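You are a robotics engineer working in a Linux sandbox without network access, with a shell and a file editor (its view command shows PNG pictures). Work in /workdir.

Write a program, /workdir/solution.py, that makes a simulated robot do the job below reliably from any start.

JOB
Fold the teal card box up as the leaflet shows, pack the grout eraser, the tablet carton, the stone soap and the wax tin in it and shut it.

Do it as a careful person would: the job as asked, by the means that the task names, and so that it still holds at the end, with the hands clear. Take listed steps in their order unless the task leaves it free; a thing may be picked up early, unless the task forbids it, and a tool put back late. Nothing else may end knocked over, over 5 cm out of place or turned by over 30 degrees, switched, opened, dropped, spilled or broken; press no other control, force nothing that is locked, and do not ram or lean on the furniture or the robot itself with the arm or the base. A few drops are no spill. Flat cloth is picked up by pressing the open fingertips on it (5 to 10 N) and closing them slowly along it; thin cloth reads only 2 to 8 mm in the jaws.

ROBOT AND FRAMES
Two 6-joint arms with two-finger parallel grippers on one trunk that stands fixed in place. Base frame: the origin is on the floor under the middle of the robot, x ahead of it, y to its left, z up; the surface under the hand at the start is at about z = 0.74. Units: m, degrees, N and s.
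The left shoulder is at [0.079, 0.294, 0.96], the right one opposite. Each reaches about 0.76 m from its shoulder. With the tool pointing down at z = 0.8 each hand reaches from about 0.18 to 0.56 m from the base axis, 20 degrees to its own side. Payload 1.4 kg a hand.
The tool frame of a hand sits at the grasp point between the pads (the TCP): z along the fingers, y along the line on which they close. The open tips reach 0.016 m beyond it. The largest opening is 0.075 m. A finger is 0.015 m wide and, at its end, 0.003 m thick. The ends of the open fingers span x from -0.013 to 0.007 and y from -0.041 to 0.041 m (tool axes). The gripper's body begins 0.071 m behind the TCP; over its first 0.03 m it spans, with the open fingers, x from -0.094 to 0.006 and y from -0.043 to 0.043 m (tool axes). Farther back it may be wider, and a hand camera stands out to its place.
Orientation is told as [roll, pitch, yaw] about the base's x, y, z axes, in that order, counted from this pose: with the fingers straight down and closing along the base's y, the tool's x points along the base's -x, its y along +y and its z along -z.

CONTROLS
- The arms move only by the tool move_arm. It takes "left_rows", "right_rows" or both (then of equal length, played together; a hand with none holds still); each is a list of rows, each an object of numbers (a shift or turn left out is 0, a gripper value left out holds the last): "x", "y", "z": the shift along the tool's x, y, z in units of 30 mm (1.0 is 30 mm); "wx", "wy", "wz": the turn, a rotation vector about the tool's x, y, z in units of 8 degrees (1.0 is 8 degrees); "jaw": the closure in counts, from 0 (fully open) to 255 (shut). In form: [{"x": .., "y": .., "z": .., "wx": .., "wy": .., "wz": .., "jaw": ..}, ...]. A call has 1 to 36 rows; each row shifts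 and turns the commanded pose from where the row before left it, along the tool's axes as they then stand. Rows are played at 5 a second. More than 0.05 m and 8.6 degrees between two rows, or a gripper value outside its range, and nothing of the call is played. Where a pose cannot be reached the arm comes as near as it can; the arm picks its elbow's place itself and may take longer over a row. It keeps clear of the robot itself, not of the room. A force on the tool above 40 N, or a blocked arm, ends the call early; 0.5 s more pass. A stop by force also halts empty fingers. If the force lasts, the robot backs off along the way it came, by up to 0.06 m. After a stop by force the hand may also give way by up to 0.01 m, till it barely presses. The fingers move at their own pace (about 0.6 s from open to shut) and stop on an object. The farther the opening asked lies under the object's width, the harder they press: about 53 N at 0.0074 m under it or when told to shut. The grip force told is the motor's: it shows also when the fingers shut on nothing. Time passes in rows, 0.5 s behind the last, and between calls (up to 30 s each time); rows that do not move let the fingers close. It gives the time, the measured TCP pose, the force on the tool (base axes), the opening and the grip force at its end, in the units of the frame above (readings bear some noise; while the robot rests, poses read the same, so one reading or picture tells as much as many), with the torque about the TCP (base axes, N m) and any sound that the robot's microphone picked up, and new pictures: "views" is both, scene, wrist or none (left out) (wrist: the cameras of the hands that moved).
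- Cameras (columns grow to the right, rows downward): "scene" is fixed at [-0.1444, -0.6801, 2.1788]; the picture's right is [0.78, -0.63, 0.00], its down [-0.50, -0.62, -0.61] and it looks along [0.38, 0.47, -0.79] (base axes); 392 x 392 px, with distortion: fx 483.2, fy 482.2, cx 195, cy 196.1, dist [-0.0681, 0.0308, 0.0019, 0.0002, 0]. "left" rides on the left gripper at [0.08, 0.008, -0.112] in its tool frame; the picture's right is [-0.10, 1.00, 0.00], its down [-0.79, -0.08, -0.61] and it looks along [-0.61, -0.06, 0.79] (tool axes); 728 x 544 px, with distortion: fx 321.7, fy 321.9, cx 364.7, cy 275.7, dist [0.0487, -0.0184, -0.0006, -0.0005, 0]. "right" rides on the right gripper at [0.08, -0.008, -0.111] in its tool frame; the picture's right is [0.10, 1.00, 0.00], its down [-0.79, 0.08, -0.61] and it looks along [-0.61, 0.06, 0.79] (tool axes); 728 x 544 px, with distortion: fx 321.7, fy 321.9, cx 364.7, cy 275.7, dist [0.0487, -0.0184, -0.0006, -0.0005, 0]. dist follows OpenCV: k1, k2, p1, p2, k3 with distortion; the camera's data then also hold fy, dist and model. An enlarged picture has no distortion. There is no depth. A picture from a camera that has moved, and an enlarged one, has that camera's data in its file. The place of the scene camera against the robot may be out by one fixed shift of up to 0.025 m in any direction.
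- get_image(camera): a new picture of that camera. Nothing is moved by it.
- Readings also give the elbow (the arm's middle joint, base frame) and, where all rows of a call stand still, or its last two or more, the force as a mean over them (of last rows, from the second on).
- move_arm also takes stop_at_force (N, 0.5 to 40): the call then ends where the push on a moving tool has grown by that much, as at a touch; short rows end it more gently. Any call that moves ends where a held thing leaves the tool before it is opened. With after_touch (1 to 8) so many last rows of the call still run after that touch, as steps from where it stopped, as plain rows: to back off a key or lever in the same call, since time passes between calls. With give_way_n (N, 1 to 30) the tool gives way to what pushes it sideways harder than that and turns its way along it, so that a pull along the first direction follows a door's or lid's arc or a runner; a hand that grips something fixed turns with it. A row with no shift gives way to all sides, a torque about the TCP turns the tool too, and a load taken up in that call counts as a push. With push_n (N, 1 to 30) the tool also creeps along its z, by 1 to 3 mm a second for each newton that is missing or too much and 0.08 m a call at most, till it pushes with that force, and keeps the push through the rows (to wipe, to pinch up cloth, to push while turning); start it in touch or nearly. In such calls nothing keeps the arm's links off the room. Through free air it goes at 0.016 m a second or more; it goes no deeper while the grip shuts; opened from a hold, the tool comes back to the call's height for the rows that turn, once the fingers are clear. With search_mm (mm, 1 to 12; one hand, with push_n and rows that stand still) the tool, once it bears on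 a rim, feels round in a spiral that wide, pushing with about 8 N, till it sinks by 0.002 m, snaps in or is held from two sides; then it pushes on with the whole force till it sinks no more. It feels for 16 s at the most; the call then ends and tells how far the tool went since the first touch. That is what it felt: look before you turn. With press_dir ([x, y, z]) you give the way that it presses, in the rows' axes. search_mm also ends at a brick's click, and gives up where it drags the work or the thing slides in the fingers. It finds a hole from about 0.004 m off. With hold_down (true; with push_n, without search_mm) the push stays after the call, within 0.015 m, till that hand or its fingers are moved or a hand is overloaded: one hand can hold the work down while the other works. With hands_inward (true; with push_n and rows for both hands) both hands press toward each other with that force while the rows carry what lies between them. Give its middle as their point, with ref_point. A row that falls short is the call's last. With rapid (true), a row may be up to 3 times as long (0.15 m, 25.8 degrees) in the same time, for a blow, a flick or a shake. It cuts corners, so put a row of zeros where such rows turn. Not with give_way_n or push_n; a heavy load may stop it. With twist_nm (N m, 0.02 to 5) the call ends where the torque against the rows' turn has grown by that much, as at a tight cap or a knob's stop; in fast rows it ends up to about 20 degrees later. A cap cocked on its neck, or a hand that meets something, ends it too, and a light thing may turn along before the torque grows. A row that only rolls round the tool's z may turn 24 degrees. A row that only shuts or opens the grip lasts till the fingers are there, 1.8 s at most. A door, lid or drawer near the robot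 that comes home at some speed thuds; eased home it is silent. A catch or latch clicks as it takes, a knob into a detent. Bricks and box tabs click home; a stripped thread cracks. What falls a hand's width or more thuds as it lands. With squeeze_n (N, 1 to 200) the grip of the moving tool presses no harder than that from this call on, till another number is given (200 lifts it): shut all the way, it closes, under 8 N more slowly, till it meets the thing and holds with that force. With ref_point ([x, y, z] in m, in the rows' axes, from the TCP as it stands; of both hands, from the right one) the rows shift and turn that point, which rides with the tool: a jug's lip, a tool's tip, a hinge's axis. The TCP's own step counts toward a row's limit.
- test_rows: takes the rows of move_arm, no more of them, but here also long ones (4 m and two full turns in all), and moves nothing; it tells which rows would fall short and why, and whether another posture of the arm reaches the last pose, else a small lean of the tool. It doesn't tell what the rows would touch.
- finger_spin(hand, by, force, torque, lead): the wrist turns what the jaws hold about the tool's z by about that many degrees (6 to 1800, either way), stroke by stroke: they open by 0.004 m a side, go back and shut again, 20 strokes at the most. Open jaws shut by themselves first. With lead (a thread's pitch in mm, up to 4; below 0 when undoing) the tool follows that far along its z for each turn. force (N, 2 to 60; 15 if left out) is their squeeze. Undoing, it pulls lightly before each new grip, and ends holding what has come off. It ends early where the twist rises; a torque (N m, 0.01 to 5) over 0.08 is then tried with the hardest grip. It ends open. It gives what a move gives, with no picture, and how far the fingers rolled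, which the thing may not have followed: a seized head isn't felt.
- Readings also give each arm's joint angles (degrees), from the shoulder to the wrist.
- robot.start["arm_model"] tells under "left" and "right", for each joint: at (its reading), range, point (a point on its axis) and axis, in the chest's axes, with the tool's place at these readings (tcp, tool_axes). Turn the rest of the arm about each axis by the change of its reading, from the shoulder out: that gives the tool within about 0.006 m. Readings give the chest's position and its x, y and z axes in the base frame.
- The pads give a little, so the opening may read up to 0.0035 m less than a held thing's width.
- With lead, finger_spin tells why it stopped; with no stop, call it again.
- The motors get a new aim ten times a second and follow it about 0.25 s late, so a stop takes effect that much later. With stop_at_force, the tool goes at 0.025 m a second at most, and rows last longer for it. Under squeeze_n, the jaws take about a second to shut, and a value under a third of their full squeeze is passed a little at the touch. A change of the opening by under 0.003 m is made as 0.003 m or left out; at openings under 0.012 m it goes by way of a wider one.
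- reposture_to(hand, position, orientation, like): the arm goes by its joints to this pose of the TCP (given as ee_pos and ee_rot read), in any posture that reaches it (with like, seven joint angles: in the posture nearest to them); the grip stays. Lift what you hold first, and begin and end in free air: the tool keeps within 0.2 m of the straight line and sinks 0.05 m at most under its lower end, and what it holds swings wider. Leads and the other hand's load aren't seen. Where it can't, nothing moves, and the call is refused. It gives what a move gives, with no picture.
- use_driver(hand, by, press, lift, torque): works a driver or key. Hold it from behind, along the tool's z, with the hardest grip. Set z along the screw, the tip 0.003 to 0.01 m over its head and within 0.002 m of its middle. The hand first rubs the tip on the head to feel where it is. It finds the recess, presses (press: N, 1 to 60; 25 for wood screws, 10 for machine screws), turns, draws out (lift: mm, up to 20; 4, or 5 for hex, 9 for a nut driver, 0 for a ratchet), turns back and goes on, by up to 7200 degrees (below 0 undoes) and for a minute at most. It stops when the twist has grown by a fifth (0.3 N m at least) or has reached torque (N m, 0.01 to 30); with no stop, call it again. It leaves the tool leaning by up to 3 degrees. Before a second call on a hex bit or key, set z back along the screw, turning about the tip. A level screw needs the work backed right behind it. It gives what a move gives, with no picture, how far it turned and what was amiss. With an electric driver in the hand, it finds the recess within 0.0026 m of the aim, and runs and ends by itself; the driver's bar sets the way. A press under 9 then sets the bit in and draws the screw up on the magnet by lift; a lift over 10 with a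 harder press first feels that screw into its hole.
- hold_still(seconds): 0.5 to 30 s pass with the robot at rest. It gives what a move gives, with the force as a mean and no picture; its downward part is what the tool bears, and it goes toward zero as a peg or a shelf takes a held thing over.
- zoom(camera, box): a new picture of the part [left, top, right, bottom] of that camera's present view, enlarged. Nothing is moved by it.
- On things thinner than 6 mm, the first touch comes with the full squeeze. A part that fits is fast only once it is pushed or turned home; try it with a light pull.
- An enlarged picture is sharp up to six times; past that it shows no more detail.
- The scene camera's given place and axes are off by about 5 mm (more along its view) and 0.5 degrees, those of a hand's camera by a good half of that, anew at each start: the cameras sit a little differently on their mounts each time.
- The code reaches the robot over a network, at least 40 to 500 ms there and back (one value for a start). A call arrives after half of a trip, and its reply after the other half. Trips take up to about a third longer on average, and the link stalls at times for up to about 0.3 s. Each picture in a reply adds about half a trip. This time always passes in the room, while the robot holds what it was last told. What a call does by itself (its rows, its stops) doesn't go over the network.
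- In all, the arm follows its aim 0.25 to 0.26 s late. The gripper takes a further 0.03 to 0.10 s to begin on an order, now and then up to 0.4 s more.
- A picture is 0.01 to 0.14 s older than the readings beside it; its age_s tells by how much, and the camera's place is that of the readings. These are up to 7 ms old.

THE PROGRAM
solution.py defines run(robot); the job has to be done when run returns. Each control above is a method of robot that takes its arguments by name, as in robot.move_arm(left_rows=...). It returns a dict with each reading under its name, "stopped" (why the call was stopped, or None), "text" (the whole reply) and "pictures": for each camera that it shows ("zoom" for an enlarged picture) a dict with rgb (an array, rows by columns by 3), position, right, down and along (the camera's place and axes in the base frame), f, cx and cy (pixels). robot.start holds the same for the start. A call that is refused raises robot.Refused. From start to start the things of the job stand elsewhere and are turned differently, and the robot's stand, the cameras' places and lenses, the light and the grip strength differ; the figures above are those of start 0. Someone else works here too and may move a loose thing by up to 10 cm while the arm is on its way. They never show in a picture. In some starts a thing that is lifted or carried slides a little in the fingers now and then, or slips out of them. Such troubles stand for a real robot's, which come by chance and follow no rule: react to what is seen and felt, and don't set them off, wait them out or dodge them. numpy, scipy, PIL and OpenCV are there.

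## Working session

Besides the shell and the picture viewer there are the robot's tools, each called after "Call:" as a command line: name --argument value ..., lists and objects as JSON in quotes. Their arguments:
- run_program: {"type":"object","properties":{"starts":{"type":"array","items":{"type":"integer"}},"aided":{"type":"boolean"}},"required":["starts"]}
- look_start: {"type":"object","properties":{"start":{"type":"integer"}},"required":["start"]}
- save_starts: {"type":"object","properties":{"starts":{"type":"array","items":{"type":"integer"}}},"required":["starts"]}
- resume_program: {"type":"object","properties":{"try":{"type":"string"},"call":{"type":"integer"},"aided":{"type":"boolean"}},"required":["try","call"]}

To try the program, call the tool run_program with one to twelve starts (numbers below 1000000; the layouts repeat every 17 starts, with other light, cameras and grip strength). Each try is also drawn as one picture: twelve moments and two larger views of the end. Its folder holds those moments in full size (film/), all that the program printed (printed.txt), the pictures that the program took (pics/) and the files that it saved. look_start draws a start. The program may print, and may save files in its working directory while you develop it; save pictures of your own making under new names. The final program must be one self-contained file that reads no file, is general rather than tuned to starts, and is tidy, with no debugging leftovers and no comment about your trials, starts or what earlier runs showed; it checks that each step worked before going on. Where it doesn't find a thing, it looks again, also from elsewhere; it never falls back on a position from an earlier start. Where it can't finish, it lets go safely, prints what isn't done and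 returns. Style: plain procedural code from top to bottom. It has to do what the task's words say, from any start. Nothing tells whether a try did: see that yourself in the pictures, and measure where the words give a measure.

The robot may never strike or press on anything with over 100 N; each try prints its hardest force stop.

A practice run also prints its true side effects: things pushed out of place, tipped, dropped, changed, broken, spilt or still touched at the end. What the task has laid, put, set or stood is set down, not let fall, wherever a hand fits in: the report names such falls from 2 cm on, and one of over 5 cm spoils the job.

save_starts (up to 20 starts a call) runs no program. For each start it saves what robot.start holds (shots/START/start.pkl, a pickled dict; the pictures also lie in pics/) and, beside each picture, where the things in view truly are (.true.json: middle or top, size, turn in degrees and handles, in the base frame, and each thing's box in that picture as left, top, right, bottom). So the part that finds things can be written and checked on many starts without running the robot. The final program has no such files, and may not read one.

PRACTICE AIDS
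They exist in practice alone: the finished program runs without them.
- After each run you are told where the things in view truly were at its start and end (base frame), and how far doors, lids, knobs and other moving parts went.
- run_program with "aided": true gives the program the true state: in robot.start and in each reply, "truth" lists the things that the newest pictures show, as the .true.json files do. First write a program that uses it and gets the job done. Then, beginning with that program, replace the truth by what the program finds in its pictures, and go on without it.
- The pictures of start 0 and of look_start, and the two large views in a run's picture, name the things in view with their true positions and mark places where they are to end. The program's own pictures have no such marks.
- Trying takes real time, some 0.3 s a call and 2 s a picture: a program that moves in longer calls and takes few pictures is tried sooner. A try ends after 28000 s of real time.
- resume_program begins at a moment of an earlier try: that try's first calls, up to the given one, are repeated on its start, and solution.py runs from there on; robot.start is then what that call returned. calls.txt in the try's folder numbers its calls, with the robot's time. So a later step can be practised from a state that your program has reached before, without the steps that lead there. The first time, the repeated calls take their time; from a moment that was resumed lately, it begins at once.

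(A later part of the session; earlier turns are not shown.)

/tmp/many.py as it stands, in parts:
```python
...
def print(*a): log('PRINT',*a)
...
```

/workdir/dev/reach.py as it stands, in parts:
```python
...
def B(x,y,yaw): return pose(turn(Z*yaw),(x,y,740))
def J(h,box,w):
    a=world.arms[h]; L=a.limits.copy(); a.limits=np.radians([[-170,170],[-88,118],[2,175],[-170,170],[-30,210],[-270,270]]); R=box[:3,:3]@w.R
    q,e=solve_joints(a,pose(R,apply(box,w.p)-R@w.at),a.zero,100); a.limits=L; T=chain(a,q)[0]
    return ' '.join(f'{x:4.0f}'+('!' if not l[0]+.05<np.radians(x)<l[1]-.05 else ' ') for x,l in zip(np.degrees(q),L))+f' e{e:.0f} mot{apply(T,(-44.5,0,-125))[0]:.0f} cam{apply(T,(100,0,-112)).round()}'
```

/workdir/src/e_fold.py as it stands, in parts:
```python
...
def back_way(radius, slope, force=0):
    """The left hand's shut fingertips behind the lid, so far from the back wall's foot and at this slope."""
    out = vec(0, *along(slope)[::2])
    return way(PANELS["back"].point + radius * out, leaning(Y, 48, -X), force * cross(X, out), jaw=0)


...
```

```bash
cd /workdir && cat src/c_vision.py src/f_pack.py src/g_main.py dev/devlib.py dev/m1.py
```

```text
# ---------------------------------------------------------------- pictures

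def camera_pose(picture):
    R = Rotation.from_matrix(np.array([picture[k] for k in ("right", "down", "along")]).T).as_matrix()
    return pose(R, np.array(picture["position"]) * 1000)


def project(picture, points):
    """Pixels of points given in the camera's frame, and whether each is in the picture."""
    depth = np.maximum(points[..., 2], 1.0)
    x, y = points[..., 0] / depth, points[..., 1] / depth
    k1, k2, p1, p2, _ = picture.get("dist", np.zeros(5))
    r = np.minimum(x * x + y * y, 2.6)
    s = 1 + k1 * r + k2 * r * r
    u = picture["f"] * (x * s + 2 * p1 * x * y + p2 * (r + 2 * x * x)) + picture["cx"]
    v = picture.get("fy", picture["f"]) * (y * s + p1 * (r + 2 * y * y) + 2 * p2 * x * y) + picture["cy"]
    rows, columns = picture["rgb"].shape[:2]
    return np.stack([u, v], -1), (depth > 20) & (u > 3) & (v > 3) & (u < columns - 4) & (v < rows - 4)


def sample(image, pixels, order=1):
    return map_coordinates(image, [pixels[..., 1], pixels[..., 0]], order=order, mode="nearest")


def take_shot(hand):
    """The picture in the last reply, with its colour maps and the arm's joints."""
    picture = world.reply["pictures"][hand]
    rgb = cv2.GaussianBlur(picture["rgb"].astype(np.float32), (0, 0), 0.8)
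    colour, light = rgb[..., 1:].mean(-1) - rgb[..., 0], rgb.mean(-1)
    teal = colour / (light + 8)
    dark = cv2.morphologyEx(((teal < 0.3) & (light < 50)).astype(np.uint8), cv2.MORPH_OPEN, np.ones((5, 5)))
    return SimpleNamespace(hand=hand, picture=picture, colour=colour, light=light, teal=teal,
                           hidden=cv2.dilate(dark, np.ones((7, 7))), q=true_joints(hand))


def shot_pose(shot):
    arm = world.arms[shot.hand]
    return chain(arm, shot.q)[0] @ arm.camera


def find_edges(shot, points, outward, along, width):
    """For model edge points in the camera's frame: the card's edge nearest to each across its line."""
    pixels, ok = project(shot.picture, points)
    tangent = project(shot.picture, points + 0.1 * along)[0] - pixels
    normal = tangent[:, ::-1] * (1, -1) / (np.linalg.norm(tangent, axis=1)[:, None] + 1e-9)
    normal *= np.sign(((project(shot.picture, points + 0.1 * outward)[0] - pixels) * normal).sum(1))[:, None]
    offsets = np.arange(-width - 2, width + 2.1, 0.5)
    line = pixels[:, None] + normal[:, None] * offsets[:, None]
    profile = sample(shot.colour, line) if width < 10 else 150 * np.clip(sample(shot.teal, line), 0.15, 0.5)
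    drop, offsets = (profile[:, :-4] - profile[:, 4:]) * (1 - sample(shot.hidden, line, 0)[:, 2:-2]), offsets[2:-2]
    best = (drop * np.exp(-0.35 * (offsets / width) ** 2))[:, 1:-1].argmax(1) + 1
    a, b, c = (drop[np.arange(len(best)), best + k] for k in (-1, 0, 1))
    ok &= (b > 8) & (a > 0) & (c > 0) & (b >= a) & (b >= c)
    shift = offsets[best] + 0.25 * (a - c) / np.minimum(a - 2 * b + c, -1e-6)
    return pixels + normal * shift[:, None], normal, ok


def fit_blank(shot, view):
    """Refine the flat blank's pose in the camera's frame; gives it, its weight matrix and the points that agree."""
    points, outward = blank_rim()
    for width in (45, 30, 20, 12, 6, 4, 3, 3):
        out = outward @ view[:3, :3].T
        found, normal, ok = find_edges(shot, apply(view, points), out, cross(out, view[:3, 2]), width)
        if ok.sum() < 40:
            return view, None, 0

        def misses(x):
            pixels = project(shot.picture, apply(nudge(x) @ view, points[ok]))[0]
            return np.r_[((pixels - found[ok]) * normal[ok]).sum(1), x / (3, 3, 3, 10, 10, 10) * width / 4]

        fit = least_squares(misses, np.zeros(6), loss="cauchy", f_scale=max(width / 8, 0.4))
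        view = nudge(fit.x) @ view
    spread = np.linalg.inv(fit.jac.T @ fit.jac) * 2.0 + np.diag(vec(0.1, 0.1, 0.1, 0.4, 0.4, 0.4) ** 2)
    return view, np.linalg.cholesky(np.linalg.inv(spread)).T, (abs(fit.fun[:-6]) < 1).sum()


def calibrate(sightings):
    """Fit the joints' offsets, the cameras' seats and the blank's place to all sightings of the flat blank."""
    box, prior = world.box, np.r_[ERROR_SPREAD, ERROR_SPREAD, 30, 100, 100]

    def misses(x):
        for hand, errors in zip(HANDS, (x[:17], x[17:34])):
            set_errors(world.arms[hand], USUAL_ERRORS + errors)
        world.box = box @ nudge((0, 0, *x[34:], 0))
        out = []
        for shot, view, weight in sightings:
            error = inverse(shot_pose(shot)) @ world.box @ inverse(view)
            out.append(weight @ np.r_[np.degrees(cv2.Rodrigues(error[:3, :3])[0].ravel()), error[:3, 3]])
        return np.concatenate(out + [x / prior])

    fit = least_squares(misses, np.zeros(37), loss="soft_l1", f_scale=2, x_scale=prior)
    world.errors = fit.x
    return misses(fit.x)[:-37].reshape(-1, 6)




# ---------------------------------------------------------------- packing

GOODS = {"tablet carton": SimpleNamespace(size=(66, 42, 19), slot=(-36, 25)),
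         "stone soap": SimpleNamespace(size=(62, 38, 18), slot=(37, 28)),
         "grout eraser": SimpleNamespace(size=(58, 30, 19), slot=(-36, -24)),
         "wax tin": SimpleNamespace(size=(44, 44, 19), slot=(37, -22))}


def grips(hand, frame, yaws, pitch):
    """The most upright tool axes, with this pitch, for a grip across the y axis of a thing that lies at frame."""
    for tilt, yaw in product((0, 4, -4, 8, -8), yaws):
        R = turn(yaw * Z) @ turn(tilt * X) @ leaning(X, pitch, X)
        q = joints_for(hand, way((0, 0, 5), R), frame, margin=4)
        if q is not None and joints_for(hand, way((0, 0, 65), R), frame, q, 4) is not None:
            return R, abs(tilt)
    return None


def plan_packing(name, lying, box):
    """A hand, and tool axes for taking a thing and for setting it down, that tilt it as little as may be."""
    slot, round_one, plans = box @ pose(p=(*GOODS[name].slot, CARD)), name == "wax tin", []
    for hand in ("right", "left"):
        pitches = (0, 7, 14, 21, 28)
        takes = {p: grips(hand, lying, range(0, 360, 30 if round_one else 180), p) for p in pitches}
        puts = {p: grips(hand, slot, (0, 180, 30, -30, 150, 210)[:6 if round_one else 2], p) for p in pitches}
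        for a, b in product(pitches, pitches):
            if takes[a] and puts[b] and abs(a - b) < 10:
                plans.append((abs(a - b) + 0.1 * a + takes[a][1] + puts[b][1], hand, takes[a][0], puts[b][0]))
        if plans:
            return min(plans, key=lambda plan: plan[0])[1:]
    return None


def pack(name):
    lying, width = world.goods[name], GOODS[name].size[1]
    plan = plan_packing(name, lying, world.box)
    if plan is None:
        raise Trouble(f"the {name} is out of reach")
    hand, pick, put = plan
    if world.rehearsal:
        world.obstacles = world.obstacles[:0]
    park(OTHER[hand])
    frame = inverse(world.box) @ lying
    approach(hand, placed(frame, [way(65 * Z, pick, jaw=min(width + 24, 75))])[0])
    move(hand, placed(frame, [way(28 * Z, pick)]))
    settle(hand)
    move(hand, placed(frame, [way(6 * Z, pick, step=10), way(6 * Z, pick, jaw=0, rows=5)]), squeeze_n=25)
    move(hand, placed(frame, [way(65 * Z, pick)]))
    if not world.rehearsal and abs(world.reply[hand + "_opening"] * 1000 - width + 1.5) > 5:
        raise Trouble(f"the {name} isn't in the fingers")
    slot = vec(*GOODS[name].slot, CARD)
    approach(hand, way(slot + 65 * Z, put))
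    move(hand, [way(slot + 32 * Z, put)])
    settle(hand)
    move(hand, [way(slot + 6 * Z, put, step=10), way(slot + 6 * Z, put, jaw=width + 7, rows=3), way(slot + 75 * Z, put)])


# ---------------------------------------------------------------- the job

def back_off():
    """Let go, and lift low hands clear."""
    for hand in HANDS:
        arm, (p, R), opening = world.arms[hand], aimed(hand), world.reply[hand + "_opening"] * 1000
        if p[2] < 130:
            away = p + 12 * Z - 35 * R[:, 2]
            for w in (way(p, R, jaw=opening + 25 if arm.jaw > 250 and opening > 1 else None, rows=3),
                      way(p + 12 * Z, R), way(away, R), way(away + 60 * Z, R)):
                with suppress(Trouble, world.robot.Refused):
                    move(hand, [w], squeeze_n=200)


def attempt(what, done, step, *arguments, tries=3):
    """Do a step and look at the result, again if need be."""
    for _ in range(tries):
        if done():
            return
        try:
            step(*arguments)
        except (Trouble, world.robot.Refused) as trouble:
            print(f"Trouble with {what}: {trouble}")
            back_off()
        survey()
    if not done():
        raise Trouble(what)


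def folded(angle, *names):
    return lambda: all(world.folds[name] > angle for name in names)


def find_place(usual, step, *arguments):
    """The place nearest to the usual one where the box lies free and the step is within easy reach."""
    shifts = sorted(product((0, -20, 20, -40, 40), (0, 30, -30, 60, 90), (0, 10, -10, 20, -20, 30)),
                    key=lambda shift: np.linalg.norm(vec(*shift) * (1, 1, 2)))
    for margin, shift in product((7, 4), shifts):
        place = np.add(usual, shift)
        if lies_free(on_table(*place)) and rehearse(step, *arguments, margin=margin, box=on_table(*place)):
            return place
    raise Trouble("there is no room")


def at_place(usual, step, *arguments):
    """Do a step, first moving the box if it can't be done where the box lies."""
    if not rehearse(step, *arguments):
        place = find_place(usual, step, *arguments)
        attempt("moving the box", lambda: rehearse(step, *arguments), move_box, place, tries=14)
    step(*arguments)


EAR_IN = 82


def raise_sides():
    for name in ("side+", "side-"):
        attempt("raising a side", folded(80, name), at_place, SIDES_PLACE, raise_side, name, tries=6)


def close_front():
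    attempt("the front ears", folded(EAR_IN, "front ear+", "front ear-"), at_place, EARS_PLACE, fold_ears, "front")
    attempt("starting the front wall", folded(20, "front"), at_place, EARS_PLACE, start_front)
    attempt("locking the front wall", folded(76, "front", "top", "inner"), at_place, FRONT_PLACE, lock_front)


def close_back():
    attempt("the back ears", folded(EAR_IN, "back ear+", "back ear-"), at_place, FRONT_PLACE, fold_ears, "back")
    attempt("raising the back wall", folded(25, "back"), at_place, FRONT_PLACE, choose, raise_back, [(15,), (25,), (35,)])


def shape_lid():
    for name in ("wing-", "wing+"):
        attempt("a lid wing", folded(86, name), at_place, WINGS_PLACE, bend_up, name, 154, 20, -10, 19)
    attempt("the lid flap", folded(48, "flap"), at_place, FLAP_PLACE, bend_up, "flap", 114, 0.5, 18, 19)
# ---- dev helpers
import pickle, time, builtins
np.set_printoptions(precision=1,suppress=True,linewidth=220)
SIM=None
import faulthandler
def watchdog(s): faulthandler.dump_traceback_later(s,exit=True,file=open('watchdog.txt','w'))
def snap(tag='',**k):
    if SIM: SIM.snap(tag,**k)
def print(*a): log('PRINT',*a)
def log(*a,**k):
    with open('log.txt','a') as f: builtins.print(*a,file=f)
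LIMIT=3300
class Wrap:
    def __init__(s,robot,n=0): s._r=robot; s.n=n; s.start=robot.start; s.Refused=robot.Refused; s.t0=time.time(); watchdog(200)
    def __getattr__(s,name):
        f=getattr(s._r,name)
        def g(**kw):
            watchdog(420); r=f(**kw); s.n+=1; watchdog(200)
            if time.time()-s.t0>LIMIT: raise SystemExit('real time limit')
            x=[l for l in r.get('text','').split('\n') if l and not l.startswith(('t:','left_','right_','chest','left joints allow','right joints allow','truth','stops so far'))]
            if x and name!='get_image': log('   TEXT',' / '.join(x)[:420])
            for t in r.get('truth',[]): world.truth[t['name'].replace('teal card box ','')]=t|{'n':s.n}
            return r
        return g
SHORT={'left side':'side-','right side':'side+','left front ear':'front ear-','right front ear':'front ear+','left back ear':'back ear-','right back ear':'back ear+','front wall':'front','wall top':'top','inner wall':'inner','back wall':'back','lid':'lid'}
def tname(n):
    if n in SHORT: return SHORT[n]
    if 'wing' in n: return 'wing-' if 'left' in n else 'wing+'
    return 'flap' if 'flap' in n else n
def tfolds(): return {tname(n):t['now'] for n,t in world.truth.items() if 'now' in t}
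def tbox():
    b=world.truth['teal card box']; return pose(turn([0,0,b['yaw']]),[b['centre'][0]*1000,b['centre'][1]*1000,740])
def tstate():
    b=world.truth['teal card box']; d=inverse(world.box)@world.gauge@tbox() if hasattr(world,'gauge') else np.eye(4)
    return f"box {d[0,3]:.0f},{d[1,3]:.0f},{turn_of(d[:3,:3])[2]:.0f} z{b['centre'][2]*1000-741:.0f} t{b['tilt']} "+' '.join(f"{tname(n).replace('front ear','fe').replace('back ear','be')}:{t['now']:.0f}{'' if t['n']==world.robot.n else '?'}" for n,t in sorted(world.truth.items()) if 'now' in t and abs(t['now'])>1.5 and not(tname(n) in HIDE and abs(t['now']-91)<6))
def dev_obstacles():
    t=world.truth.get('grey goods tray')
    if t: world.obstacles=apply(world.gauge@on_table(t['centre'][0]*1000,t['centre'][1]*1000,t['yaw']),[(x,y,23 if max(abs(x)-70,abs(y)-95)<0 else 12) for x in np.linspace(-85,85,9) for y in np.linspace(-110,110,11)])
def sync(): dev_obstacles(); world.box=world.gauge@tbox(); world.folds=dict.fromkeys(PANELS,0.)|tfolds()
def survey(*a,**k):
    was=tstate()
    if PICS: dev_pics(PICS>1)
    else: park('right')
    sync(); log('  SURVEY',tbox()[:2,3].round(),round(yaw_of(tbox())),was,'t',world.reply['t'],'n',world.robot.n)
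    if not SIM: dump(f'n{world.robot.n}')
def dump(name): pickle.dump({k:v for k,v in vars(world).items() if k!='robot'}|{'n':world.robot.n,'reply':world.reply|{'pictures':{}}},open(('/tmp/sim/' if SIM else '')+f'ck_{name}.pkl','wb'))
PICS=False; HIDE=()
def dev_begin(robot):
    world.truth={t['name'].replace('teal card box ',''):t|{'n':0} for t in robot.start.get('truth',[])}; begin(Wrap(robot))
def ckpt(name):
    if SIM: SIM.save(name)
    log('CKPT',name,world.robot.n,'t',world.reply['t'],'real',round(time.time()-world.robot.t0))
    dump(name)
def restore(robot,f=None,local=None):
    """f: remote checkpoint(s) 'NNN/name' (the start is found from the arm model); local: replica checkpoint"""
    if SIM and not local or not SIM and not f:
        dev_begin(robot); which(); world.box=tbox(); world.gauge=np.eye(4)
        if SIM: park('left','right')
        else: dev_calibrate(); ckpt('cal')
        sync(); return
    if SIM: SIM.load(local); d=pickle.load(open(f'/tmp/sim/ck_{local}.pkl','rb'))
    else:
        import glob
        C=[pickle.load(open(p,'rb')) for g in f.split() for p in glob.glob('/workdir/runs/%s*/ck_%s.pkl'%tuple(g.split('/')))]
        d=min(C,key=lambda d:sum(np.abs(np.array(d['reply'][h+'_ee_pos'])-robot.start[h+'_ee_pos']).sum() for h in HANDS)+abs(d['reply']['t']-robot.start['t'])/100)
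    world.robot=Wrap(robot,d.pop('n')); vars(world).update(d); world.rehearsal=0
_move=move; SPLIT=False; VIEW=None; QUIET=False
def move(h,ways,**kw):
    import sys
    if world.rehearsal: return _move(h,ways,**kw)
    fr=sys._getframe(1); tag=fr.f_code.co_name
    k=SPLIT if SPLIT and len(ways)>1 else len(ways)
    for i in range(0,len(ways),k):
        part=ways[i:i+k]; w=part[-1]
        try: _move(h,part,**kw)
        finally:
            p,R=in_box(h,w.at); s=f"{h[0]} {w.p.round()} e{(p-w.p).round()} r{turn_of(R@w.R.T).round()} F{(world.box[:3,:3].T@world.reply[h+'_force']).round()} w{world.reply[h+'_opening']*1000:.0f} g{world.reply[h+'_gripper_force']:.0f}".replace('. ',' ').replace('.]',']').replace('-0','0')
            if QUIET and SIM: SIM.quiet()
            if not QUIET: log(world.robot.n,tag,' '.join(s.split()).replace('[ ','['),'|',tstate(),'|',SIM.touch(True) if SIM else '')
            if VIEW is not None: snap(f'{world.robot.n} {tag}',**VIEW)
_together=together
def together(l,r):
    try: _together(l,r)
    finally:
        if not world.rehearsal and not QUIET:
            log(world.robot.n,'both',*[f"{w.p.round()} e{(in_box(h,w.at)[0]-w.p).round()}" for h,w in (('left',l[-1]),('right',r[-1]))],'|',tstate(),'|',SIM.touch(True) if SIM else '')
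            if VIEW is not None: snap(f'{world.robot.n} both',**VIEW)
def dev(**k): globals().update(k)
def pic(*cams):
    for c in cams: world.reply=world.reply|world.robot.get_image(camera=c)
def dev_calibrate():
    world.box=tbox(); S=[]; world.ks=[]
    for h in HANDS[::-1]:
        park(OTHER[h]); play({h:[(world.arms[h].q,np.zeros(6),0)]})
        for q in spread_viewpoints(h,apply(world.box,vec(0,40,0)+70*(h=="right")*shoulderward(h))):
            s=look(h,q); view,W,k=fit_blank(s,inverse(shot_pose(s))@world.box); world.ks.append(int(k)); record(s,'cal')
            if k>80: S.append((s,view,W))
    r=calibrate(S); log('cal res',world.ks,r.std(0),abs(r).max(1)); world.gauge=world.box@inverse(tbox()); log('gauge',turn_of(world.gauge[:3,:3]),world.box[:3,3]-tbox()[:3,3])
def record(s,tag):
    d=dict(n=world.robot.n,tag=tag,hand=s.hand,q=s.q,camera=shot_pose(s),tool=chain(world.arms[s.hand],s.q)[0],position=s.picture['position'],picture={k:v for k,v in s.picture.items() if k!='rgb'},
      was=(world.box,dict(world.folds)),truth=dict(world.truth),gauge=getattr(world,'gauge',np.eye(4)),opening=world.reply[s.hand+'_opening'],qs={h:true_joints(h) for h in HANDS})
    with open('shots.pkl','ab') as f: pickle.dump(d,f)
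def dev_pics(both=True):
    park('right'); T=world.box; world.box=world.gauge@tbox(); c=apply(world.box,(0,45,15)); Q=[first_viewpoint('left',c,az) for az in ((120,100,140,160),(-120,-140,-100,-160))]
    Q=sorted([q for q in Q if q is not None],key=lambda q:abs(q-world.arms['left'].q).max()); F=world.folds
    for q in Q[:1+both]:
        sync()
        if SIM: travel({'left':q})
        else: s=look('left',q); world.box,world.folds=T,F; record(s,'survey')
def gf(h): return f"g{world.reply[h+'_gripper_force']:.0f} o{world.reply[h+'_opening']*1000:.1f}"
LAY=[(411,209),(420,203),(368,155),(356,309),(412,160),(415,184),(367,-4),(403,191),(413,131),(437,148),(511,164),(435,204),(414,162),(477,55),(358,127),(504,168),(440,210)]
def which():
    if not hasattr(world,'layout'): world.layout=int(np.linalg.norm(np.array(LAY)-tbox()[:2,3],axis=1).argmin())
    return world.layout
def safe(f,*a,**k):
    try: f(*a,**k); return True
    except (Trouble,world.robot.Refused) as e:
        log('TROUBLE',f.__name__,a,e)
        for h in HANDS:
            rebase(h)
            if tool_pose(h)[2,3]<800:
                p,R=aimed(h); move(h,[way(p,R,jaw=75,rows=3),way(p+Z*70,R)],squeeze_n=200)
def dev_goods():
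    world.goods={n:world.gauge@pose(turn(t['yaw']*Z),(t['centre'][0]*1000,t['centre'][1]*1000,t['centre'][2]*1000-GOODS[n].size[2]/2)) for n,t in world.truth.items() if n in GOODS}
def gstate():
    dev_goods(); return ' '.join(f"{n.split()[1]}{(inverse(world.box)@T)[:3,3].round()}{yaw_of(inverse(world.box)@T):.0f}t{world.truth[n].get('tilt')}" for n,T in world.goods.items())
ALL=('front','top','inner','front ear+','front ear-','back ear+','back ear-','side+','side-')
def pack_all():
    park('left')
    dev_goods(); c=np.mean([T[:3,3] for T in world.goods.values()],0)
    for n in GOODS:
        q=first_viewpoint('right',c,(-120,-140,-100,180,-80),(25,35,45),(290,340))
        if q is not None and not SIM: park('left'); record(look('right',q),'tray')
        dev_goods(); at_place(PACKING_PLACE,pack,n); log(gstate())
    survey()
_settle=settle
def settle(h,*a,**k):
    import sys
    _settle(h,*a,**k)
    if sys._getframe(1).f_code.co_name=='pack' and not SIM and not world.rehearsal: record(look(h),'hover')
def shut():
    dev(SPLIT=3); at_place(SHUTTING_PLACE,shut_lid); survey(); wait(5); log(tstate())
def run(robot):
    restore(robot); dev(PICS=1,QUIET=bool(SIM),HIDE=ALL)
    if not SIM and which()%2: dev(PICS=2)
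    if which() in (2,7,10): dev(SIDE_TOP=151)
    for f in (raise_sides,close_front,close_back,shape_lid,pack_all,shut):
        try: f()
        except Trouble as t: log('FAILED',t); return
        ckpt(f.__name__)
```

```bash
cd /workdir && cat dev/feas.py dev/why.py dev/n5.py dev/n6.py dev/n7.py dev/n8.py dev/rep.sh dev/mk.sh dev/many.sh dev/logs.sh dev/laydata.py; cat dev/sim.py
```

```text
exec(open('/workdir/dev/reach.py').read())
import builtins,sys,time,os; print=builtins.print
S={'side+':80,'side-':80}; FE=S|{'front ear+':86,'front ear-':86}; LK={k:90 for k in FE}|{'front':90,'top':90,'inner':90}; BE=LK|{'back ear+':86,'back ear-':86}; BK=BE|{'back':45,'lid':8}
def sides():
    for n in ('side+','side-'): raise_side(n)
def wings():
    for n in ('wing+','wing-'): bend_up(n,154,20,-10,19)
T={'sides':({},sides,(),(-100,-90,-80)),'fe':(S,fold_ears,('front',),(-40,-30,-20,-10,0,10,20)),'sf':(FE,start_front,(),(-50,-40,-30,-20,-10,0)),'lock':(FE,lock_front,(),(-50,-40,-30,-20,-10,0)),
 'be':(LK,fold_ears,('back',),(-40,-30,-20,-10,0,10,20)),'back':(BE,choose,(raise_back,[(15,),(25,),(35,)]),(-50,-40,-30,-20,-10,0,10)),'wings':(BK,wings,(),(-120,-110,-100,-90,-80,-70)),'flap':(BK,bend_up,("flap",154,20,18,19),(-50,-40,-30,-20,-10,0)),
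 'shut':(BK,shut_lid,(),(-40,-30,-20,-10,0,10,20))}
world.box=np.eye(4); world.reply=world.reply|{'left_opening':0.04}
xs=range(*map(int,os.environ.get("XS","290 451 20").split()))
for k in sys.argv[1:]:
    F,step,args,yaws=T[k]; t0=time.time(); print(k,'x',list(xs),'yaw',yaws)
    for y in range(380,60,-40):
        row=[]
        for yaw in yaws:
            r=''
            for x in xs:
                world.folds=dict.fromkeys(PANELS,0.)|F; b=on_table(x,y,yaw)
                r+='.' if not rehearse(step,*args,margin=2,box=b) else '#' if rehearse(step,*args,margin=7,box=b) else 'o'
            row.append(r)
        print(f'{y:4d}',' '.join(row))
    print(round(time.time()-t0),'s')
import sys
src=open('/workdir/dev/feas.py').read(); exec(src[:src.index('xs=range')])
k=sys.argv[1]; F,step,args,_=T[k]; F=F|{a.split('=')[0]:float(a.split('=')[1]) for a in sys.argv[5:]}
Q={'left':[],'right':[]}
def spy(hand,q,margin=None): Q[hand].append(q); return True
G['easy']=spy; world.folds=dict.fromkeys(PANELS,0.)|F
print(rehearse(step,*args,box=on_table(*map(float,sys.argv[2:5]))))
for h,q in Q.items():
    if q:
        q=np.array(q); P=np.array([apply(chain(world.arms[h],x)[0],[(0,0,0),(-44,0,-125),(85,0,-115)]) for x in q])
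        print(h,len(q),'min',np.degrees(q).min(0).round(),'max',np.degrees(q).max(0).round(),'last',np.degrees(q[-1]).round(),'x',P[:,:,0].min(0).round())
print(np.degrees(world.arms['left'].limits).T)
import os
def run(robot):
    restore(robot); dev(SPLIT=1,QUIET=not os.environ.get('V'),HIDE=('side+','side-','front ear+','front ear-'),VIEW=dict(eye=(1,-.15,.25),at=(0,-50,50),span=230))
    e=eval(os.environ.get('ERR','0,0,0,0')); world.box=world.box@pose(turn(e[3]*Z),e[:3]); safe(lock_front); wait(3); log(tstate())
def run(robot):
    restore(robot); dev(PICS=0,QUIET=0,SPLIT=1,HIDE=ALL,VIEW=dict(eye=(-1,-.3,.25),at=(0,100,45),span=400))
    raise_back()
def run(robot):
    restore(robot); dev(PICS=1,QUIET=1,HIDE=ALL)
    for f in (close_back,shape_lid,pack_all,shut):
        try: f()
        except Trouble as t: log('FAILED',t); return
        ckpt(f.__name__)
import os
def run(robot):
    restore(robot,local='pack_all'); dev(SPLIT=1 if os.environ.get('V') else 0,QUIET=not os.environ.get('V'),HIDE=ALL)
    if os.environ.get('P'): dev(VIEW=dict(eye=(1,-.3,.35),at=(0,10,50),span=330))
    L=['side-','side+','fe-','fe+','be-','be+','front','top','inner','back','lid','flap','wing-','wing+']
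    for k,v in eval('dict('+os.environ.get('SET','flap=57')+')').items(): SIM.S.rest[L.index(k.replace('wingp','wing+').replace('wingm','wing-'))]=v
    wait(2); sync(); e=eval(os.environ.get('ERR','0,0,0,0')); world.box=world.box@pose(turn(e[3]*Z),e[:3]); safe(shut_lid); wait(5); sync(); log(tstate())
#!/bin/bash
# rep.sh experiment [sim args]
cd /workdir; dev/mk.sh $1; shift; timeout 550 python3 dev/sim.py ${@:-1 335 340 -82} 2>&1 | sed -E 's/ (stone soap|wax tin|grout eraser|tablet carton)\/floor:[0-9]+//g; s/ w-[23] g[23][0-9]//; s/ front\/fe.:[0-9]+//g; s/ z-?0 t0//' | cut -c1-${W:-220}
#!/bin/bash
cd /workdir; cat src/[a-y]_*.py dev/devlib.py "$@" > solution.py; python3 -m py_compile solution.py
#!/bin/bash
# many.sh experiment "sim args" "ENV1" "ENV2" ...
cd /workdir; cat src/[a-y]_*.py dev/devlib.py $1 > /tmp/many.py; A=$2; shift 2
printf '%s\n' "$@" | xargs -d '\n' -P2 -I{} bash -c 'o=$(mktemp -d); r=$(env {} OUT=$o SOL=/tmp/many.py timeout 300 python3 dev/sim.py '"$A"' 2>&1 | grep -v "^ sim" | tr "\n" ";" | cut -c1-'${W:-200}'); echo "{} => $r"; rm -r $o'
#!/bin/bash
# logs.sh RUN [grep pattern] [width]
date; for R in /workdir/runs/$1*; do echo "== $(basename $R)"; grep -E "${2:-.}" $R/log.txt | cut -c1-${3:-170}; grep -A12 Traceback $R/printed.txt | tail -4; done
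import json,glob,numpy as np
def layout(s):
    T={t['name']:t for p in glob.glob(f'/workdir/shots/{s}/pics/*.true.json') for t in json.load(open(p))['things']}
    return {n:(t['centre'][0]*1000,t['centre'][1]*1000,t['yaw']) for n,t in T.items() if 'centre' in t and 'yaw' in t}
if __name__=='__main__':
  for s in range(7,17):
    L=layout(s); x,y,a=L.get('grey goods tray',(0,0,0)); c,sn=np.cos(np.radians(a)),np.sin(np.radians(a))
    C=sorted([(round(x+u*c-v*sn),round(y+u*sn+v*c)) for u in(-85,85) for v in(-110,110)],key=lambda p:-p[1])[:2]
    print(s,C,' '.join(f"{n.split()[1][:4]}({p[0]:.0f},{p[1]:.0f},{p[2]:.0f}|R{np.hypot(p[0]-60,p[1]+300):.0f})" for n,p in sorted(L.items()) if 'teal' not in n and 'tray' not in n and 'leaf' not in n))
"""My own rough model of the robot and the box, for designing moves: python3 dev/sim.py START [x y yaw] [hinge=angle ...]"""
import sys,os,pickle,runpy,json,glob,time,numpy as np,mujoco,cv2
from scipy.spatial.transform import Rotation as Rot
OUT=os.environ.get('OUT','/tmp/sim'); os.makedirs(OUT,exist_ok=True); os.chdir(OUT); open('log.txt','w')
G=runpy.run_path(os.environ.get('SOL','/workdir/solution.py'))['run'].__globals__; g=type('g',(),G); W=G['world']
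P=G['PANELS']; HANDS=G['HANDS']; chain=G['chain']; sag=G['sag']; pose=G['pose']; turn=G['turn']
LONG={'side-':'left side','side+':'right side','front ear-':'left front ear','front ear+':'right front ear','back ear-':'left back ear','back ear+':'right back ear','front':'front wall','top':'wall top','inner':'inner wall','back':'back wall','lid':'lid','flap':'lid flap','wing-':'left lid wing','wing+':'right lid wing'}
E_=float(os.environ.get('EAR',127)); LEN={'side':127,'front ear':E_,'back ear':E_,'front':float(os.environ.get('FRONT',100)),'top':float(os.environ.get("TOP",200)),'inner':float(os.environ.get("TOP",200)),'back':140,'lid':140,'flap':140,'wing':127}
f=lambda v,s=1e-3:' '.join(f'{x*s:.6g}' for x in np.ravel(v))
quat=lambda R:f(Rot.from_matrix(R).as_quat()[[3,0,1,2]],1)
def build(st,things,box,err):
    assets=[]; act=[]; eq=[]
    def mesh(n,V,rgba,extra=''):
        assets.append(f'<mesh name="{n}" vertex="{f(V)}"/>'); return f'<geom name="{n}" type="mesh" mesh="{n}" rgba="{rgba}" {extra}/>'
    def bx(n,lo,hi,rgba,extra=''): lo,hi=np.array(lo,float),np.array(hi,float); return f'<geom name="{n}" type="box" pos="{f((lo+hi)/2)}" size="{f((hi-lo)/2)}" rgba="{rgba}" {extra}/>'
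    arms={}; s=''
    for k,h in enumerate(HANDS):
        a=arms[h]=G['make_arm'](st,h); a.seat=np.eye(4); G['set_errors'](a,G['USUAL_ERRORS']+err[k]); prev=np.zeros(3); c=f'contype="{2<<k}" conaffinity="{1|(4>>k)}"'; dark='.25 .25 .28 1' if k==0 else '.35 .25 .25 1'
        for i in range(6):
            kp=G['STIFFNESS'][i]/1000
            s+=f'<body pos="{f(a.points[i]-prev)}" gravcomp="1"><inertial pos="0 0 0" mass="{[.2,.3,1.2,.8,.3,.3][i]}" diaginertia="1e-3 1e-3 1e-3"/><joint name="{h}{i}" axis="{f(a.axes[i],1)}" damping="{[5,5,5,1.2,1.2,1][i]}" armature="{[.03,.03,.03,.005,.005,.005][i]}" frictionloss="{kp*G["FRICTION_LAG"][i]*1.1}" solreffriction="0.004 1" solimpfriction=".99 .99 .001"/>'
            if 0<i<5: s+=f'<geom name="{h[0]}.link{i}" type="capsule" fromto="0 0 0 {f(a.points[i+1]-a.points[i])}" size=".03" rgba=".8 .8 .8 1" {c}/>'
            act.append(f'<position joint="{h}{i}" kp="{kp}"/>'); prev=a.points[i]
        s+=f'<body name="{h}" pos="{f(a.home[:3,3]-prev)}" quat="{quat(a.home[:3,:3])}" gravcomp="1"><inertial pos="-.04 0 -.1" mass=".5" diaginertia="1e-3 1e-3 1e-3"/>'
        s+=bx(h[0]+'.body',(-96,-43,-100),(6,43,-68),dark,c)+bx(h[0]+'.cam',(62,-24,-135),(105,24,-98),dark,c)+bx(h[0]+'.arm',(0,-15,-125),(70,15,-108),dark,c)+f'<geom name="{h[0]}.motor" type="cylinder" fromto="-.0445 0 -.1 -.0445 0 -.15" size=".03" rgba="{dark}" {c}/>'
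        for sg in (1,-1):
            n=h[0]+'.f'+'+-'[sg<0]; sec=lambda z,x0,x1,t:[(x,sg*y,z) for x in (x0,x1) for y in (0,t)]
            s+=f'<body gravcomp="1"><inertial pos="0 0 0" mass=".08" diaginertia="1e-4 1e-4 1e-4"/><joint name="{n}" type="slide" axis="0 {sg} 0" damping="30" armature=".5" frictionloss="1" range="0 .0375"/>'
            s+=mesh(n,sec(16,-7,4,2.2)+sec(-9,-29.5,4,7),dark,c+f' friction="{os.environ.get("PAD",.9)}" priority="1" solref="{os.environ.get("SR",.004)} 1" solimp="{os.environ.get("SI",".98 .998 .0005")}"')+mesh(n+'2',sec(-9,-29.5,4,7)+sec(-54,-70,6,26)+sec(-68,-80,6,26),dark,c+' friction=".6" priority="1"')+'</body>'
        act.append(f'<position joint="{h[0]}.f+" kp="28800" forcerange="-106 106"/>'); eq.append(f'<joint joint1="{h[0]}.f+" joint2="{h[0]}.f-" solref=".004 1" solimp=".999 .999 .001"/>')
        s+='</body>'*7
    def panel(n,org):
        p=P[n]; o=np.zeros(3) if p.point is None else p.point; V=p.outline.copy(); col='.1 .6 .6 1' if n.rstrip('+-') in('floor','front','side','back','lid') else '.15 .75 .55 1'
        if n=='inner': V=V[[4,5,6,7]]
        if n=='floor': V=V*(0.985,0.98)
        area=cv2.contourArea(V.astype('float32')); m=area*0.55e-6*5
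        t=f'<body name="{n}" pos="{f(o-org)}" gravcomp="0.8">' if p.parent else f'<body name="floor" pos="{f(box[:3,3])}" quat="{quat(box[:3,:3])}" gravcomp="0.8"><freejoint name="floor"/>'
        if p.parent: t+=f'<joint name="{n}" axis="{f(p.axis,1)}" stiffness="{LEN[n.rstrip("+-")]*0.047*57.3e-3*float(os.environ.get('K',1))}" damping=".004" armature="5e-5" range="-30 175"/>'
        t+=mesh(n,[np.r_[v,z]-o for v in V for z in (0,2.8)],col,f'mass="{m}"')
        return t+''.join(panel(c,o) for c in P if P[c].parent==n)+'</body>'
    s+=panel('floor',np.zeros(3))
    for t in things:
        if 'yaw' not in t or 'centre' not in t: continue
        n=t['name']; R=turn([0,0,t['yaw']]); z=np.array(t['size'])*1000; c=np.array(t['centre'])*1000
        if 'tray' in n:
            s+=f'<body name="{n}" pos="{f((c[0],c[1],740))}" quat="{quat(R)}">'+bx('tray',(-85,-110,0),(85,110,4),'.5 .5 .5 1')+''.join(bx(f'tray{i}',lo+(0,),hi+(12,),'.5 .5 .5 1') for i,(lo,hi) in enumerate([((-85,-110),(-82,110)),((82,-110),(85,110)),((-85,-110),(85,-107)),((-85,107),(85,110))]))+'</body>'
        elif 'teal' not in n:
            s+=f'<body name="{n}" pos="{f((c[0],c[1],744.05+z[2]/2))}" quat="{quat(R)}"><freejoint/><geom name="{n}" mass=".04" rgba=".7 .4 .2 1" '+(f'type="cylinder" size="{f(z[1:]/2)}"' if 'tin' in n else f'type="box" size="{f(z/2)}"')+'/></body>'
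    x=f'''<mujoco><option timestep=".002" integrator="implicitfast" cone="elliptic" impratio="10" iterations="30" tolerance="1e-6"><flag sleep="disable"/></option><default><geom friction="{os.environ.get('MU',.5)}" solref=".004 1" solimp=".98 .998 .0005"/></default><asset>{''.join(assets)}</asset><worldbody>
    <geom name="table" type="plane" pos="0 0 .74" size="2 2 .1" rgba=".8 .75 .65 1"/>{s}</worldbody><equality>{''.join(eq)}</equality><actuator>{''.join(act)}</actuator></mujoco>'''
    return mujoco.MjModel.from_xml_string(x),arms
class Robot:
    class Refused(Exception): pass
    def __init__(s,n,box=None,folds={},seed=None):
        st=s.st=pickle.load(open(f'/workdir/shots/{n}/start.pkl','rb')); s.things={t['name']:t for p in glob.glob(f'/workdir/shots/{n}/pics/*.true.json') for t in json.load(open(p))['things']}
        b=s.things['teal card box']; box=box or (b['centre'][0]*1000,b['centre'][1]*1000,b['yaw'])
        err=np.zeros((2,17)) if seed is None else np.random.default_rng(seed).normal(size=(2,17))*np.r_[.1,.06,.08,.3,.3,.5,np.zeros(11)]
        s.m,s.arms=build(st,s.things.values(),pose(turn([0,0,box[2]]),(*box[:2],740)),err); m=s.m; d=s.d=mujoco.MjData(m); s.S=S=type(W)()
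        s.hq=np.array([m.joint(n).qposadr[0] for n in LONG]); s.k0=m.jnt_stiffness.copy(); S.rest=np.array([folds.get(n,0.) for n in LONG],float); d.qpos[s.hq]=np.radians(S.rest); S.latched=False
        s.jq={h:m.joint(h+'0').qposadr[0]+np.arange(6) for h in HANDS}; s.ja={h:7*k+np.arange(6) for k,h in enumerate(HANDS)}; S.cmd={}; S.q={}; S.jaw={h:75. for h in HANDS}; S.sq={h:53 for h in HANDS}
        for h in HANDS:
            a=s.arms[h]; q=S.q[h]=np.radians(st[h+'_joint angles'])[[0,1,3,4,5,6]]; d.qpos[s.jq[h]]=d.ctrl[s.ja[h]]=q+sag(a,q)-a.zero; S.cmd[h]=chain(a.told,q)[0]
            d.joint(h[0]+'.f+').qpos=d.joint(h[0]+'.f-').qpos=d.ctrl[s.ja[h][0]+6]=.0375
        s.snd=[]; s.seen={}; s.film=[]; s.run(.3); s.start=s.reply(None)|{k:st[k] for k in('arm_model','chest axes','chest position','pictures')}
    def save(s,n): pickle.dump((s.d.qpos.copy(),s.d.qvel.copy(),s.d.ctrl.copy(),s.d.time,vars(s.S)),open(f'/tmp/sim/state_{n}.pkl','wb'))
    def load(s,n): s.d.qpos[:],s.d.qvel[:],s.d.ctrl[:],s.d.time,v=pickle.load(open(f'/tmp/sim/state_{n}.pkl','rb')); vars(s.S).update(v); s.run(.04)
    def q(s,h): a=s.arms[h]; q=s.d.qpos[s.jq[h]]+a.zero; return q-sag(a,q)
    def wrench(s,h):
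        T,p,ax=chain(s.arms[h],s.d.qpos[s.jq[h]]+s.arms[h].zero); J=np.hstack([np.cross(ax,T[:3,3]-p),ax]); tau=-G['STIFFNESS']*(s.d.ctrl[s.ja[h]]-s.d.qpos[s.jq[h]])+np.array([5,5,5,1.2,1.2,1])*1000*s.d.qvel[s.jq[h]]
        return np.r_[np.linalg.lstsq(J[:,:3],tau,rcond=1e-3)[0],0,0,0]
    def run(s,T,goal={}):
        m,d,S=s.m,s.d,s.S; n=max(1,round(T/.02)); c0=d.ctrl.copy()
        for i in range(n):
            for h in HANDS:
                if h in goal: d.ctrl[s.ja[h]]=c0[s.ja[h]]+(goal[h]-c0[s.ja[h]])*(i+1)/n
                j=s.ja[h][0]+6; d.ctrl[j]+=np.clip((S.jaw[h] if S.jaw[h]>.1 else -8)/2000-d.ctrl[j],-.00125,.00125); m.actuator_forcerange[j,0]=-2*S.sq[h]
            th=np.degrees(d.qpos[s.hq]); e=np.maximum(25,.5*abs(th)); S.rest=np.clip(S.rest,th-e,th+e); S.rest+=np.where(th-S.rest>15,np.maximum(.6*th-S.rest,0),0)*.02/9
            m.qpos_spring[s.hq]=np.radians(S.rest); i_=list(LONG).index('inner'); m.jnt_stiffness[:]=s.k0
            tip=G['apply'](G['panel_poses'](dict(zip(LONG,th)))['inner'],(0,-164.6,1.4))
            if not S.latched and tip[1]<-58.5 and tip[2]<2.5 and th[i_]>45: S.latched=True; s.snd.append('click')
            if S.latched:
                for k in('front','top','inner'): m.jnt_stiffness[m.joint(k).id]=8; m.qpos_spring[m.joint(k).qposadr[0]]=np.pi/2
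            mujoco.mj_step(m,d,10)
            for k,v in s.contacts().items(): s.seen[k]=max(v,s.seen.get(k,0))
    def contacts(s):
        o={}; d=s.d; F=d.efc_force; ad=d.contact.efc_address
        for (a,b),e in zip(d.contact.geom,ad):
            if e>=0 and F[e]>0.1: k=(a,b); o[k]=o.get(k,0)+F[e]
        return o
    def touch(s,ever=False):
        o=s.seen if ever else s.contacts(); N=lambda i:s.m.geom(i).name.replace('front ear','fe').replace('back ear','be').rstrip('2'); D={}
        for (a,b),v in o.items():
            if v>.6 and not(N(a) in('top','inner') and '.' not in N(b) and N(b)[:2] in('fe','si')) and N(b)!='tray' and not('table' in N(a) and '.' not in N(b)): k=N(a)+'/'+N(b); D[k]=max(v,D.get(k,0))
        r=' '.join(f'{k}:{v:.0f}' for k,v in D.items()); s.seen={}; r+=''.join(f' {k}{v:.0f}' for k,v in s.flag.items())+(f' hh{s.hh:.0f}' if s.hh<60 else ''); s.hh=999; s.flag={}; return r
    def reply(s,stop):
        r={'stopped':stop,'text':'\n'.join([stop or '']+s.snd),'t':round(s.d.time,1),'pictures':{}}; s.snd=[]; T=[]
        for h in HANDS:
            q=s.q(h); X=chain(s.arms[h].told,q)[0]; w=s.wrench(h)
            r|={h+'_ee_pos':X[:3,3]/1000,h+'_ee_rot':Rot.from_matrix(X[:3,:3]@np.diag([-1,1,-1])).as_euler('xyz',degrees=True),h+'_joint angles':np.insert(np.degrees(q),2,0),h+'_opening':2*s.d.joint(h[0]+'.f+').qpos[0],h+'_gripper_force':abs(s.d.actuator_force[s.ja[h][0]+6])/2,h+'_force':w[:3],h+'_moment':w[3:]}
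        for n,t in s.things.items():
            if n=='teal card box' or 'teal' not in n and 'yaw' in t and 'centre' in t:
                b=s.d.body('floor' if 'teal' in n else n); R=b.xmat.reshape(3,3); T.append(t|{'centre':b.xpos+(0,0,.001*('teal' in n)),'yaw':np.degrees(np.arctan2(R[1,0],R[0,0])),'tilt':round(np.degrees(np.arccos(min(1,R[2,2]))))})
        r['truth']=T+[{'name':'teal card box '+LONG[n],'now':np.degrees(s.d.qpos[j])} for n,j in zip(LONG,s.hq)]; return r
    def move_arm(s,left_rows=(),right_rows=(),squeeze_n=None,**kw):
        S=s.S; rows={'left':left_rows,'right':right_rows}; stop=None; s.run(.2)
        for i in range(max(map(len,rows.values()))):
            goal={}
            for h,R in rows.items():
                if not R: continue
                r=R[i]; a=s.arms[h]; S.cmd[h]=S.cmd[h]@pose(turn([8*r.get(k,0) for k in('wx','wy','wz')]),[30*r.get(k,0) for k in 'xyz'])
                q,e=G['solve_joints'](a.told,S.cmd[h],S.q[h]); S.q[h]=q; goal[h]=q+sag(a,s.q(h))-a.zero
                if e>3: stop='out of reach'
                if 'jaw' in r: S.jaw[h]=75*(1-r['jaw']/255)
                if squeeze_n: S.sq[h]=min(53,squeeze_n)
            s.run(.2,goal); s.watch()
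            if any(np.linalg.norm(s.wrench(h)[:3])>40 for h in goal): stop='force'
            if stop:
                for h in HANDS: q=S.q[h]=s.q(h); S.cmd[h]=chain(s.arms[h].told,q)[0]; s.d.ctrl[s.ja[h]]=s.d.qpos[s.jq[h]]
                break
        s.run(.5); return s.reply(stop)
    def watch(s):
        m,d=s.m,s.d; GG=[[i for i in range(m.ngeom) if m.geom(i).name.startswith(h[0]+'.')] for h in HANDS]
        if np.linalg.norm(d.body('left').xpos-d.body('right').xpos)<.4:
            s.hh=min(s.hh,1000*min(mujoco.mj_geomDistance(m,d,a,b,.1,None) or 1 for a in GG[0] for b in GG[1]))
        for h in HANDS:
            b=d.body(h); T=pose(b.xmat.reshape(3,3),b.xpos*1000); mo,ca=G['apply'](T,[(-44.5,0,-125),(100,0,-112)])
            if mo[0]<230 and abs(mo[1])<460: s.flag[h[0]+'MOTOR']=min(s.flag.get(h[0]+'MOTOR',999),mo[0])
            if np.hypot(ca[0]-60,abs(ca[1])-300)<85 or ca[0]<160 and ca[2]<875: s.flag[h[0]+'CAM']=ca[0]
    hh=999; flag={}
    def quiet(s):
        if s.flag or s.hh<40: G['log']('   NEAR',s.flag,round(s.hh))
        s.touch(True)
    def hold_still(s,seconds): s.run(seconds); return s.reply(None)
    def get_image(s,camera): return {}
    def view(s,eye=(1,-.8,.7),at=(0,0,30),span=380,size=(400,300)):
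        b=s.d.body('floor'); R=turn([0,0,np.degrees(np.arctan2(b.xmat[3],b.xmat[0]))]); z=-R@G['unit'](eye); x=G['unit'](np.cross(z,[0,0,1])); y=np.cross(z,x); o=b.xpos+R@at/1000-z*1.2; w,h=size
        u,v=np.meshgrid(np.arange(w)-w/2,np.arange(h)-h/2); V=z+(u[...,None]*x+v[...,None]*y)*span/1200/w; N=w*h; gid=np.zeros(N,'i4'); dist=np.zeros(N); nr=np.zeros(3*N)
        mujoco.mj_multiRay(s.m,s.d,o,V.ravel(),None,1,-1,gid,dist,nr,N,5.); sh=.55+.45*abs(nr.reshape(-1,3)@G['unit'](-z*.5+x*.4+(0,0,.8)))
        im=(s.m.geom_rgba[gid,:3]*sh[:,None]*255).reshape(h,w,3); e=gid.reshape(h,w); im[1:,1:][(e[1:,1:]!=e[:-1,1:])|(e[1:,1:]!=e[1:,:-1])]*=.6; return im.astype('uint8')
    def snap(s,tag='',**k):
        im=s.view(**k); cv2.putText(im,tag,(4,14),0,.5,(0,0,0),1); s.film.append(im)
    def reel(s):
        F=s.film; c=min(4,len(F)); F=F+[F[0]*0]*(-len(F)%c); cv2.imwrite('/workdir/dev/o.png',np.vstack([np.hstack(F[i:i+c]) for i in range(0,len(F),c)])[...,::-1])
if __name__=='__main__':
    A=sys.argv[2:]; kv=dict((a.split('=')[0].replace('fe','front ear').replace('be','back ear'),float(a.split('=')[1])) for a in A if '=' in a); box=[float(a) for a in A if '=' not in a]; seed=kv.pop('seed',None)
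    r=Robot(int(sys.argv[1]),box,kv,seed and int(seed)); G['SIM']=r; t0=time.time()
    try: G['run'](r)
    finally:
        if r.film: r.reel()
        print(open('log.txt').read(),f'sim {r.d.time:.0f} s real {time.time()-t0:.0f} s')
```

```bash
cd /workdir && cat dev/reach.py && dev/mk.sh dev/m1.py && sed -i "s/'lock':(FE,lock_front/'lock':(FE|{'front':39},lock_front/" dev/feas.py && timeout 100 python3 dev/why.py lock 365 140 -9 ; timeout 100 python3 dev/why.py lock 365 140 -9 front=30 top=10; timeout 100 python3 dev/why.py back 365 140 -9
```

```text
import runpy,pickle,numpy as np
G=runpy.run_path('/workdir/solution.py')['run'].__globals__; globals().update({k:v for k,v in G.items() if k[0]!='_'})
class R: start=pickle.load(open('/workdir/shots/6/start.pkl','rb'))
begin(R)
def ok(h,box,ws,margin=3):
    a=world.arms[h]; q=a.zero; Q=[]
    for w in ws:
        Rr=box[:3,:3]@w.R; q,e=solve_joints(a,pose(Rr,apply(box,w.p)-Rr@w.at),q,60,np.radians(margin)); Q.append(np.degrees(q))
        if e>0.5 or not np.radians(22)<q[2]<np.radians(150): return None
    return np.array(Q)
def B(x,y,yaw): return pose(turn(Z*yaw),(x,y,740))
def J(h,box,w):
    a=world.arms[h]; L=a.limits.copy(); a.limits=np.radians([[-170,170],[-88,118],[2,175],[-170,170],[-30,210],[-270,270]]); R=box[:3,:3]@w.R
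    q,e=solve_joints(a,pose(R,apply(box,w.p)-R@w.at),a.zero,100); a.limits=L; T=chain(a,q)[0]
    return ' '.join(f'{x:4.0f}'+('!' if not l[0]+.05<np.radians(x)<l[1]-.05 else ' ') for x,l in zip(np.degrees(q),L))+f' e{e:.0f} mot{apply(T,(-44.5,0,-125))[0]:.0f} cam{apply(T,(100,0,-112)).round()}'
True
left 14 min [  5.  33. 104.  31.  52.  -5.] max [  5.  46. 107.  47.  52.  -5.] last [  5.  33. 104.  47.  52.  -5.] x [369. 424. 296.]
right 77 min [-5.  3. 48.  1. 60. -5.] max [ 47.  68. 130.  69.  90.  56.] last [ -4.  11. 126.  44.  90.  -5.] x [296. 339. 210.]
[[-148.  -88.    2.  -88.    2. -118.]
 [ 173.  118.  175.   88.  178.  118.]]
True
left 14 min [  5.  33. 104.  31.  52.  -5.] max [  5.  46. 107.  47.  52.  -5.] last [  5.  33. 104.  47.  52.  -5.] x [369. 424. 296.]
right 77 min [-5.  3. 48.  1. 60. -5.] max [ 47.  68. 130.  69.  90.  56.] last [ -4.  11. 126.  44.  90.  -5.] x [296. 339. 210.]
[[-148.  -88.    2.  -88.    2. -118.]
 [ 173.  118.  175.   88.  178.  118.]]
False
right 22 min [ 40.  50.  51.   9.  63. -35.] max [ 44.  67.  83.  45.  75. -32.] last [ 40.  54.  83.   9.  63. -32.] x [442. 436. 420.]
[[-148.  -88.    2.  -88.    2. -118.]
 [ 173.  118.  175.   88.  178.  118.]]
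```

```bash
cd /workdir && cat > /tmp/t1.py <<'EOF'
exec(open('/workdir/dev/reach.py').read())
import builtins; print=builtins.print
for place in ((365,140,-9),(340,120,0),(345,140,-25)):
  b=B(*place); print(place)
  for s in ((250,14),(235,5),(188,6),(186,25),(152,60),(95,91),(245,32)):
    print(s,J('left',b,back_way(*s)))
EOF
timeout 100 python3 /tmp/t1.py
```

```text
(365, 140, -9)
(250, 14)  -33    84    21   111!   57   -53  e23 mot466 cam[322. 551. 888.]
(235, 5)  -33    92    14   111!   56   -53  e0 mot471 cam[326. 547. 848.]
(188, 6)  -28    73    55    87!   54   -48  e0 mot464 cam[319. 500. 847.]
(186, 25)  -26    62    61    90!   53   -46  e0 mot461 cam[316. 482. 906.]
(152, 60)  -15    44    82    80    48   -34  e0 mot446 cam[302. 391. 959.]
(95, 91)   -5    40    97    58    44   -20  e0 mot434 cam[290. 314. 922.]
(245, 32)  -30    69    36   110!   55   -50  e0 mot467 cam[323. 521. 957.]
(340, 120, 0)
(250, 14)  -39    57    77    82    55   -50  e0 mot383 cam[238. 524. 888.]
(235, 5)  -39    61    79    75    55   -50  e0 mot383 cam[238. 516. 848.]
(188, 6)  -33    55    91    66    52   -44  e0 mot383 cam[238. 469. 847.]
(186, 25)  -31    45    94    71    51   -41  e0 mot383 cam[238. 450. 906.]
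(152, 60)  -17    28   107    63    45   -24  e0 mot383 cam[238. 358. 959.]
(95, 91)   -4    27   118    40    42    -5  e0 mot383 cam[238. 280. 922.]
(245, 32)  -35    44    82    87!   53   -46  e0 mot383 cam[238. 489. 957.]
(345, 140, -25)
(250, 14)  -24    78    35   106!   61   -59  e67 mot488 cam[353. 517. 885.]
(235, 5)  -23    98     2!  120!   60   -59  e65 mot495 cam[359. 515. 850.]
(188, 6)  -20    98     2!  118!   58   -56  e30 mot507 cam[371. 488. 848.]
(186, 25)  -18    76    34   107!   57   -54  e16 mot505 cam[370. 475. 904.]
(152, 60)  -10    57    59    97!   52   -46  e0 mot488 cam[353. 398. 959.]
(95, 91)   -1    48    83    75    48   -35  e0 mot456 cam[321. 328. 922.]
(245, 32)  -21    74    29   116!   59   -57  e51 mot494 cam[359. 498. 948.]
```

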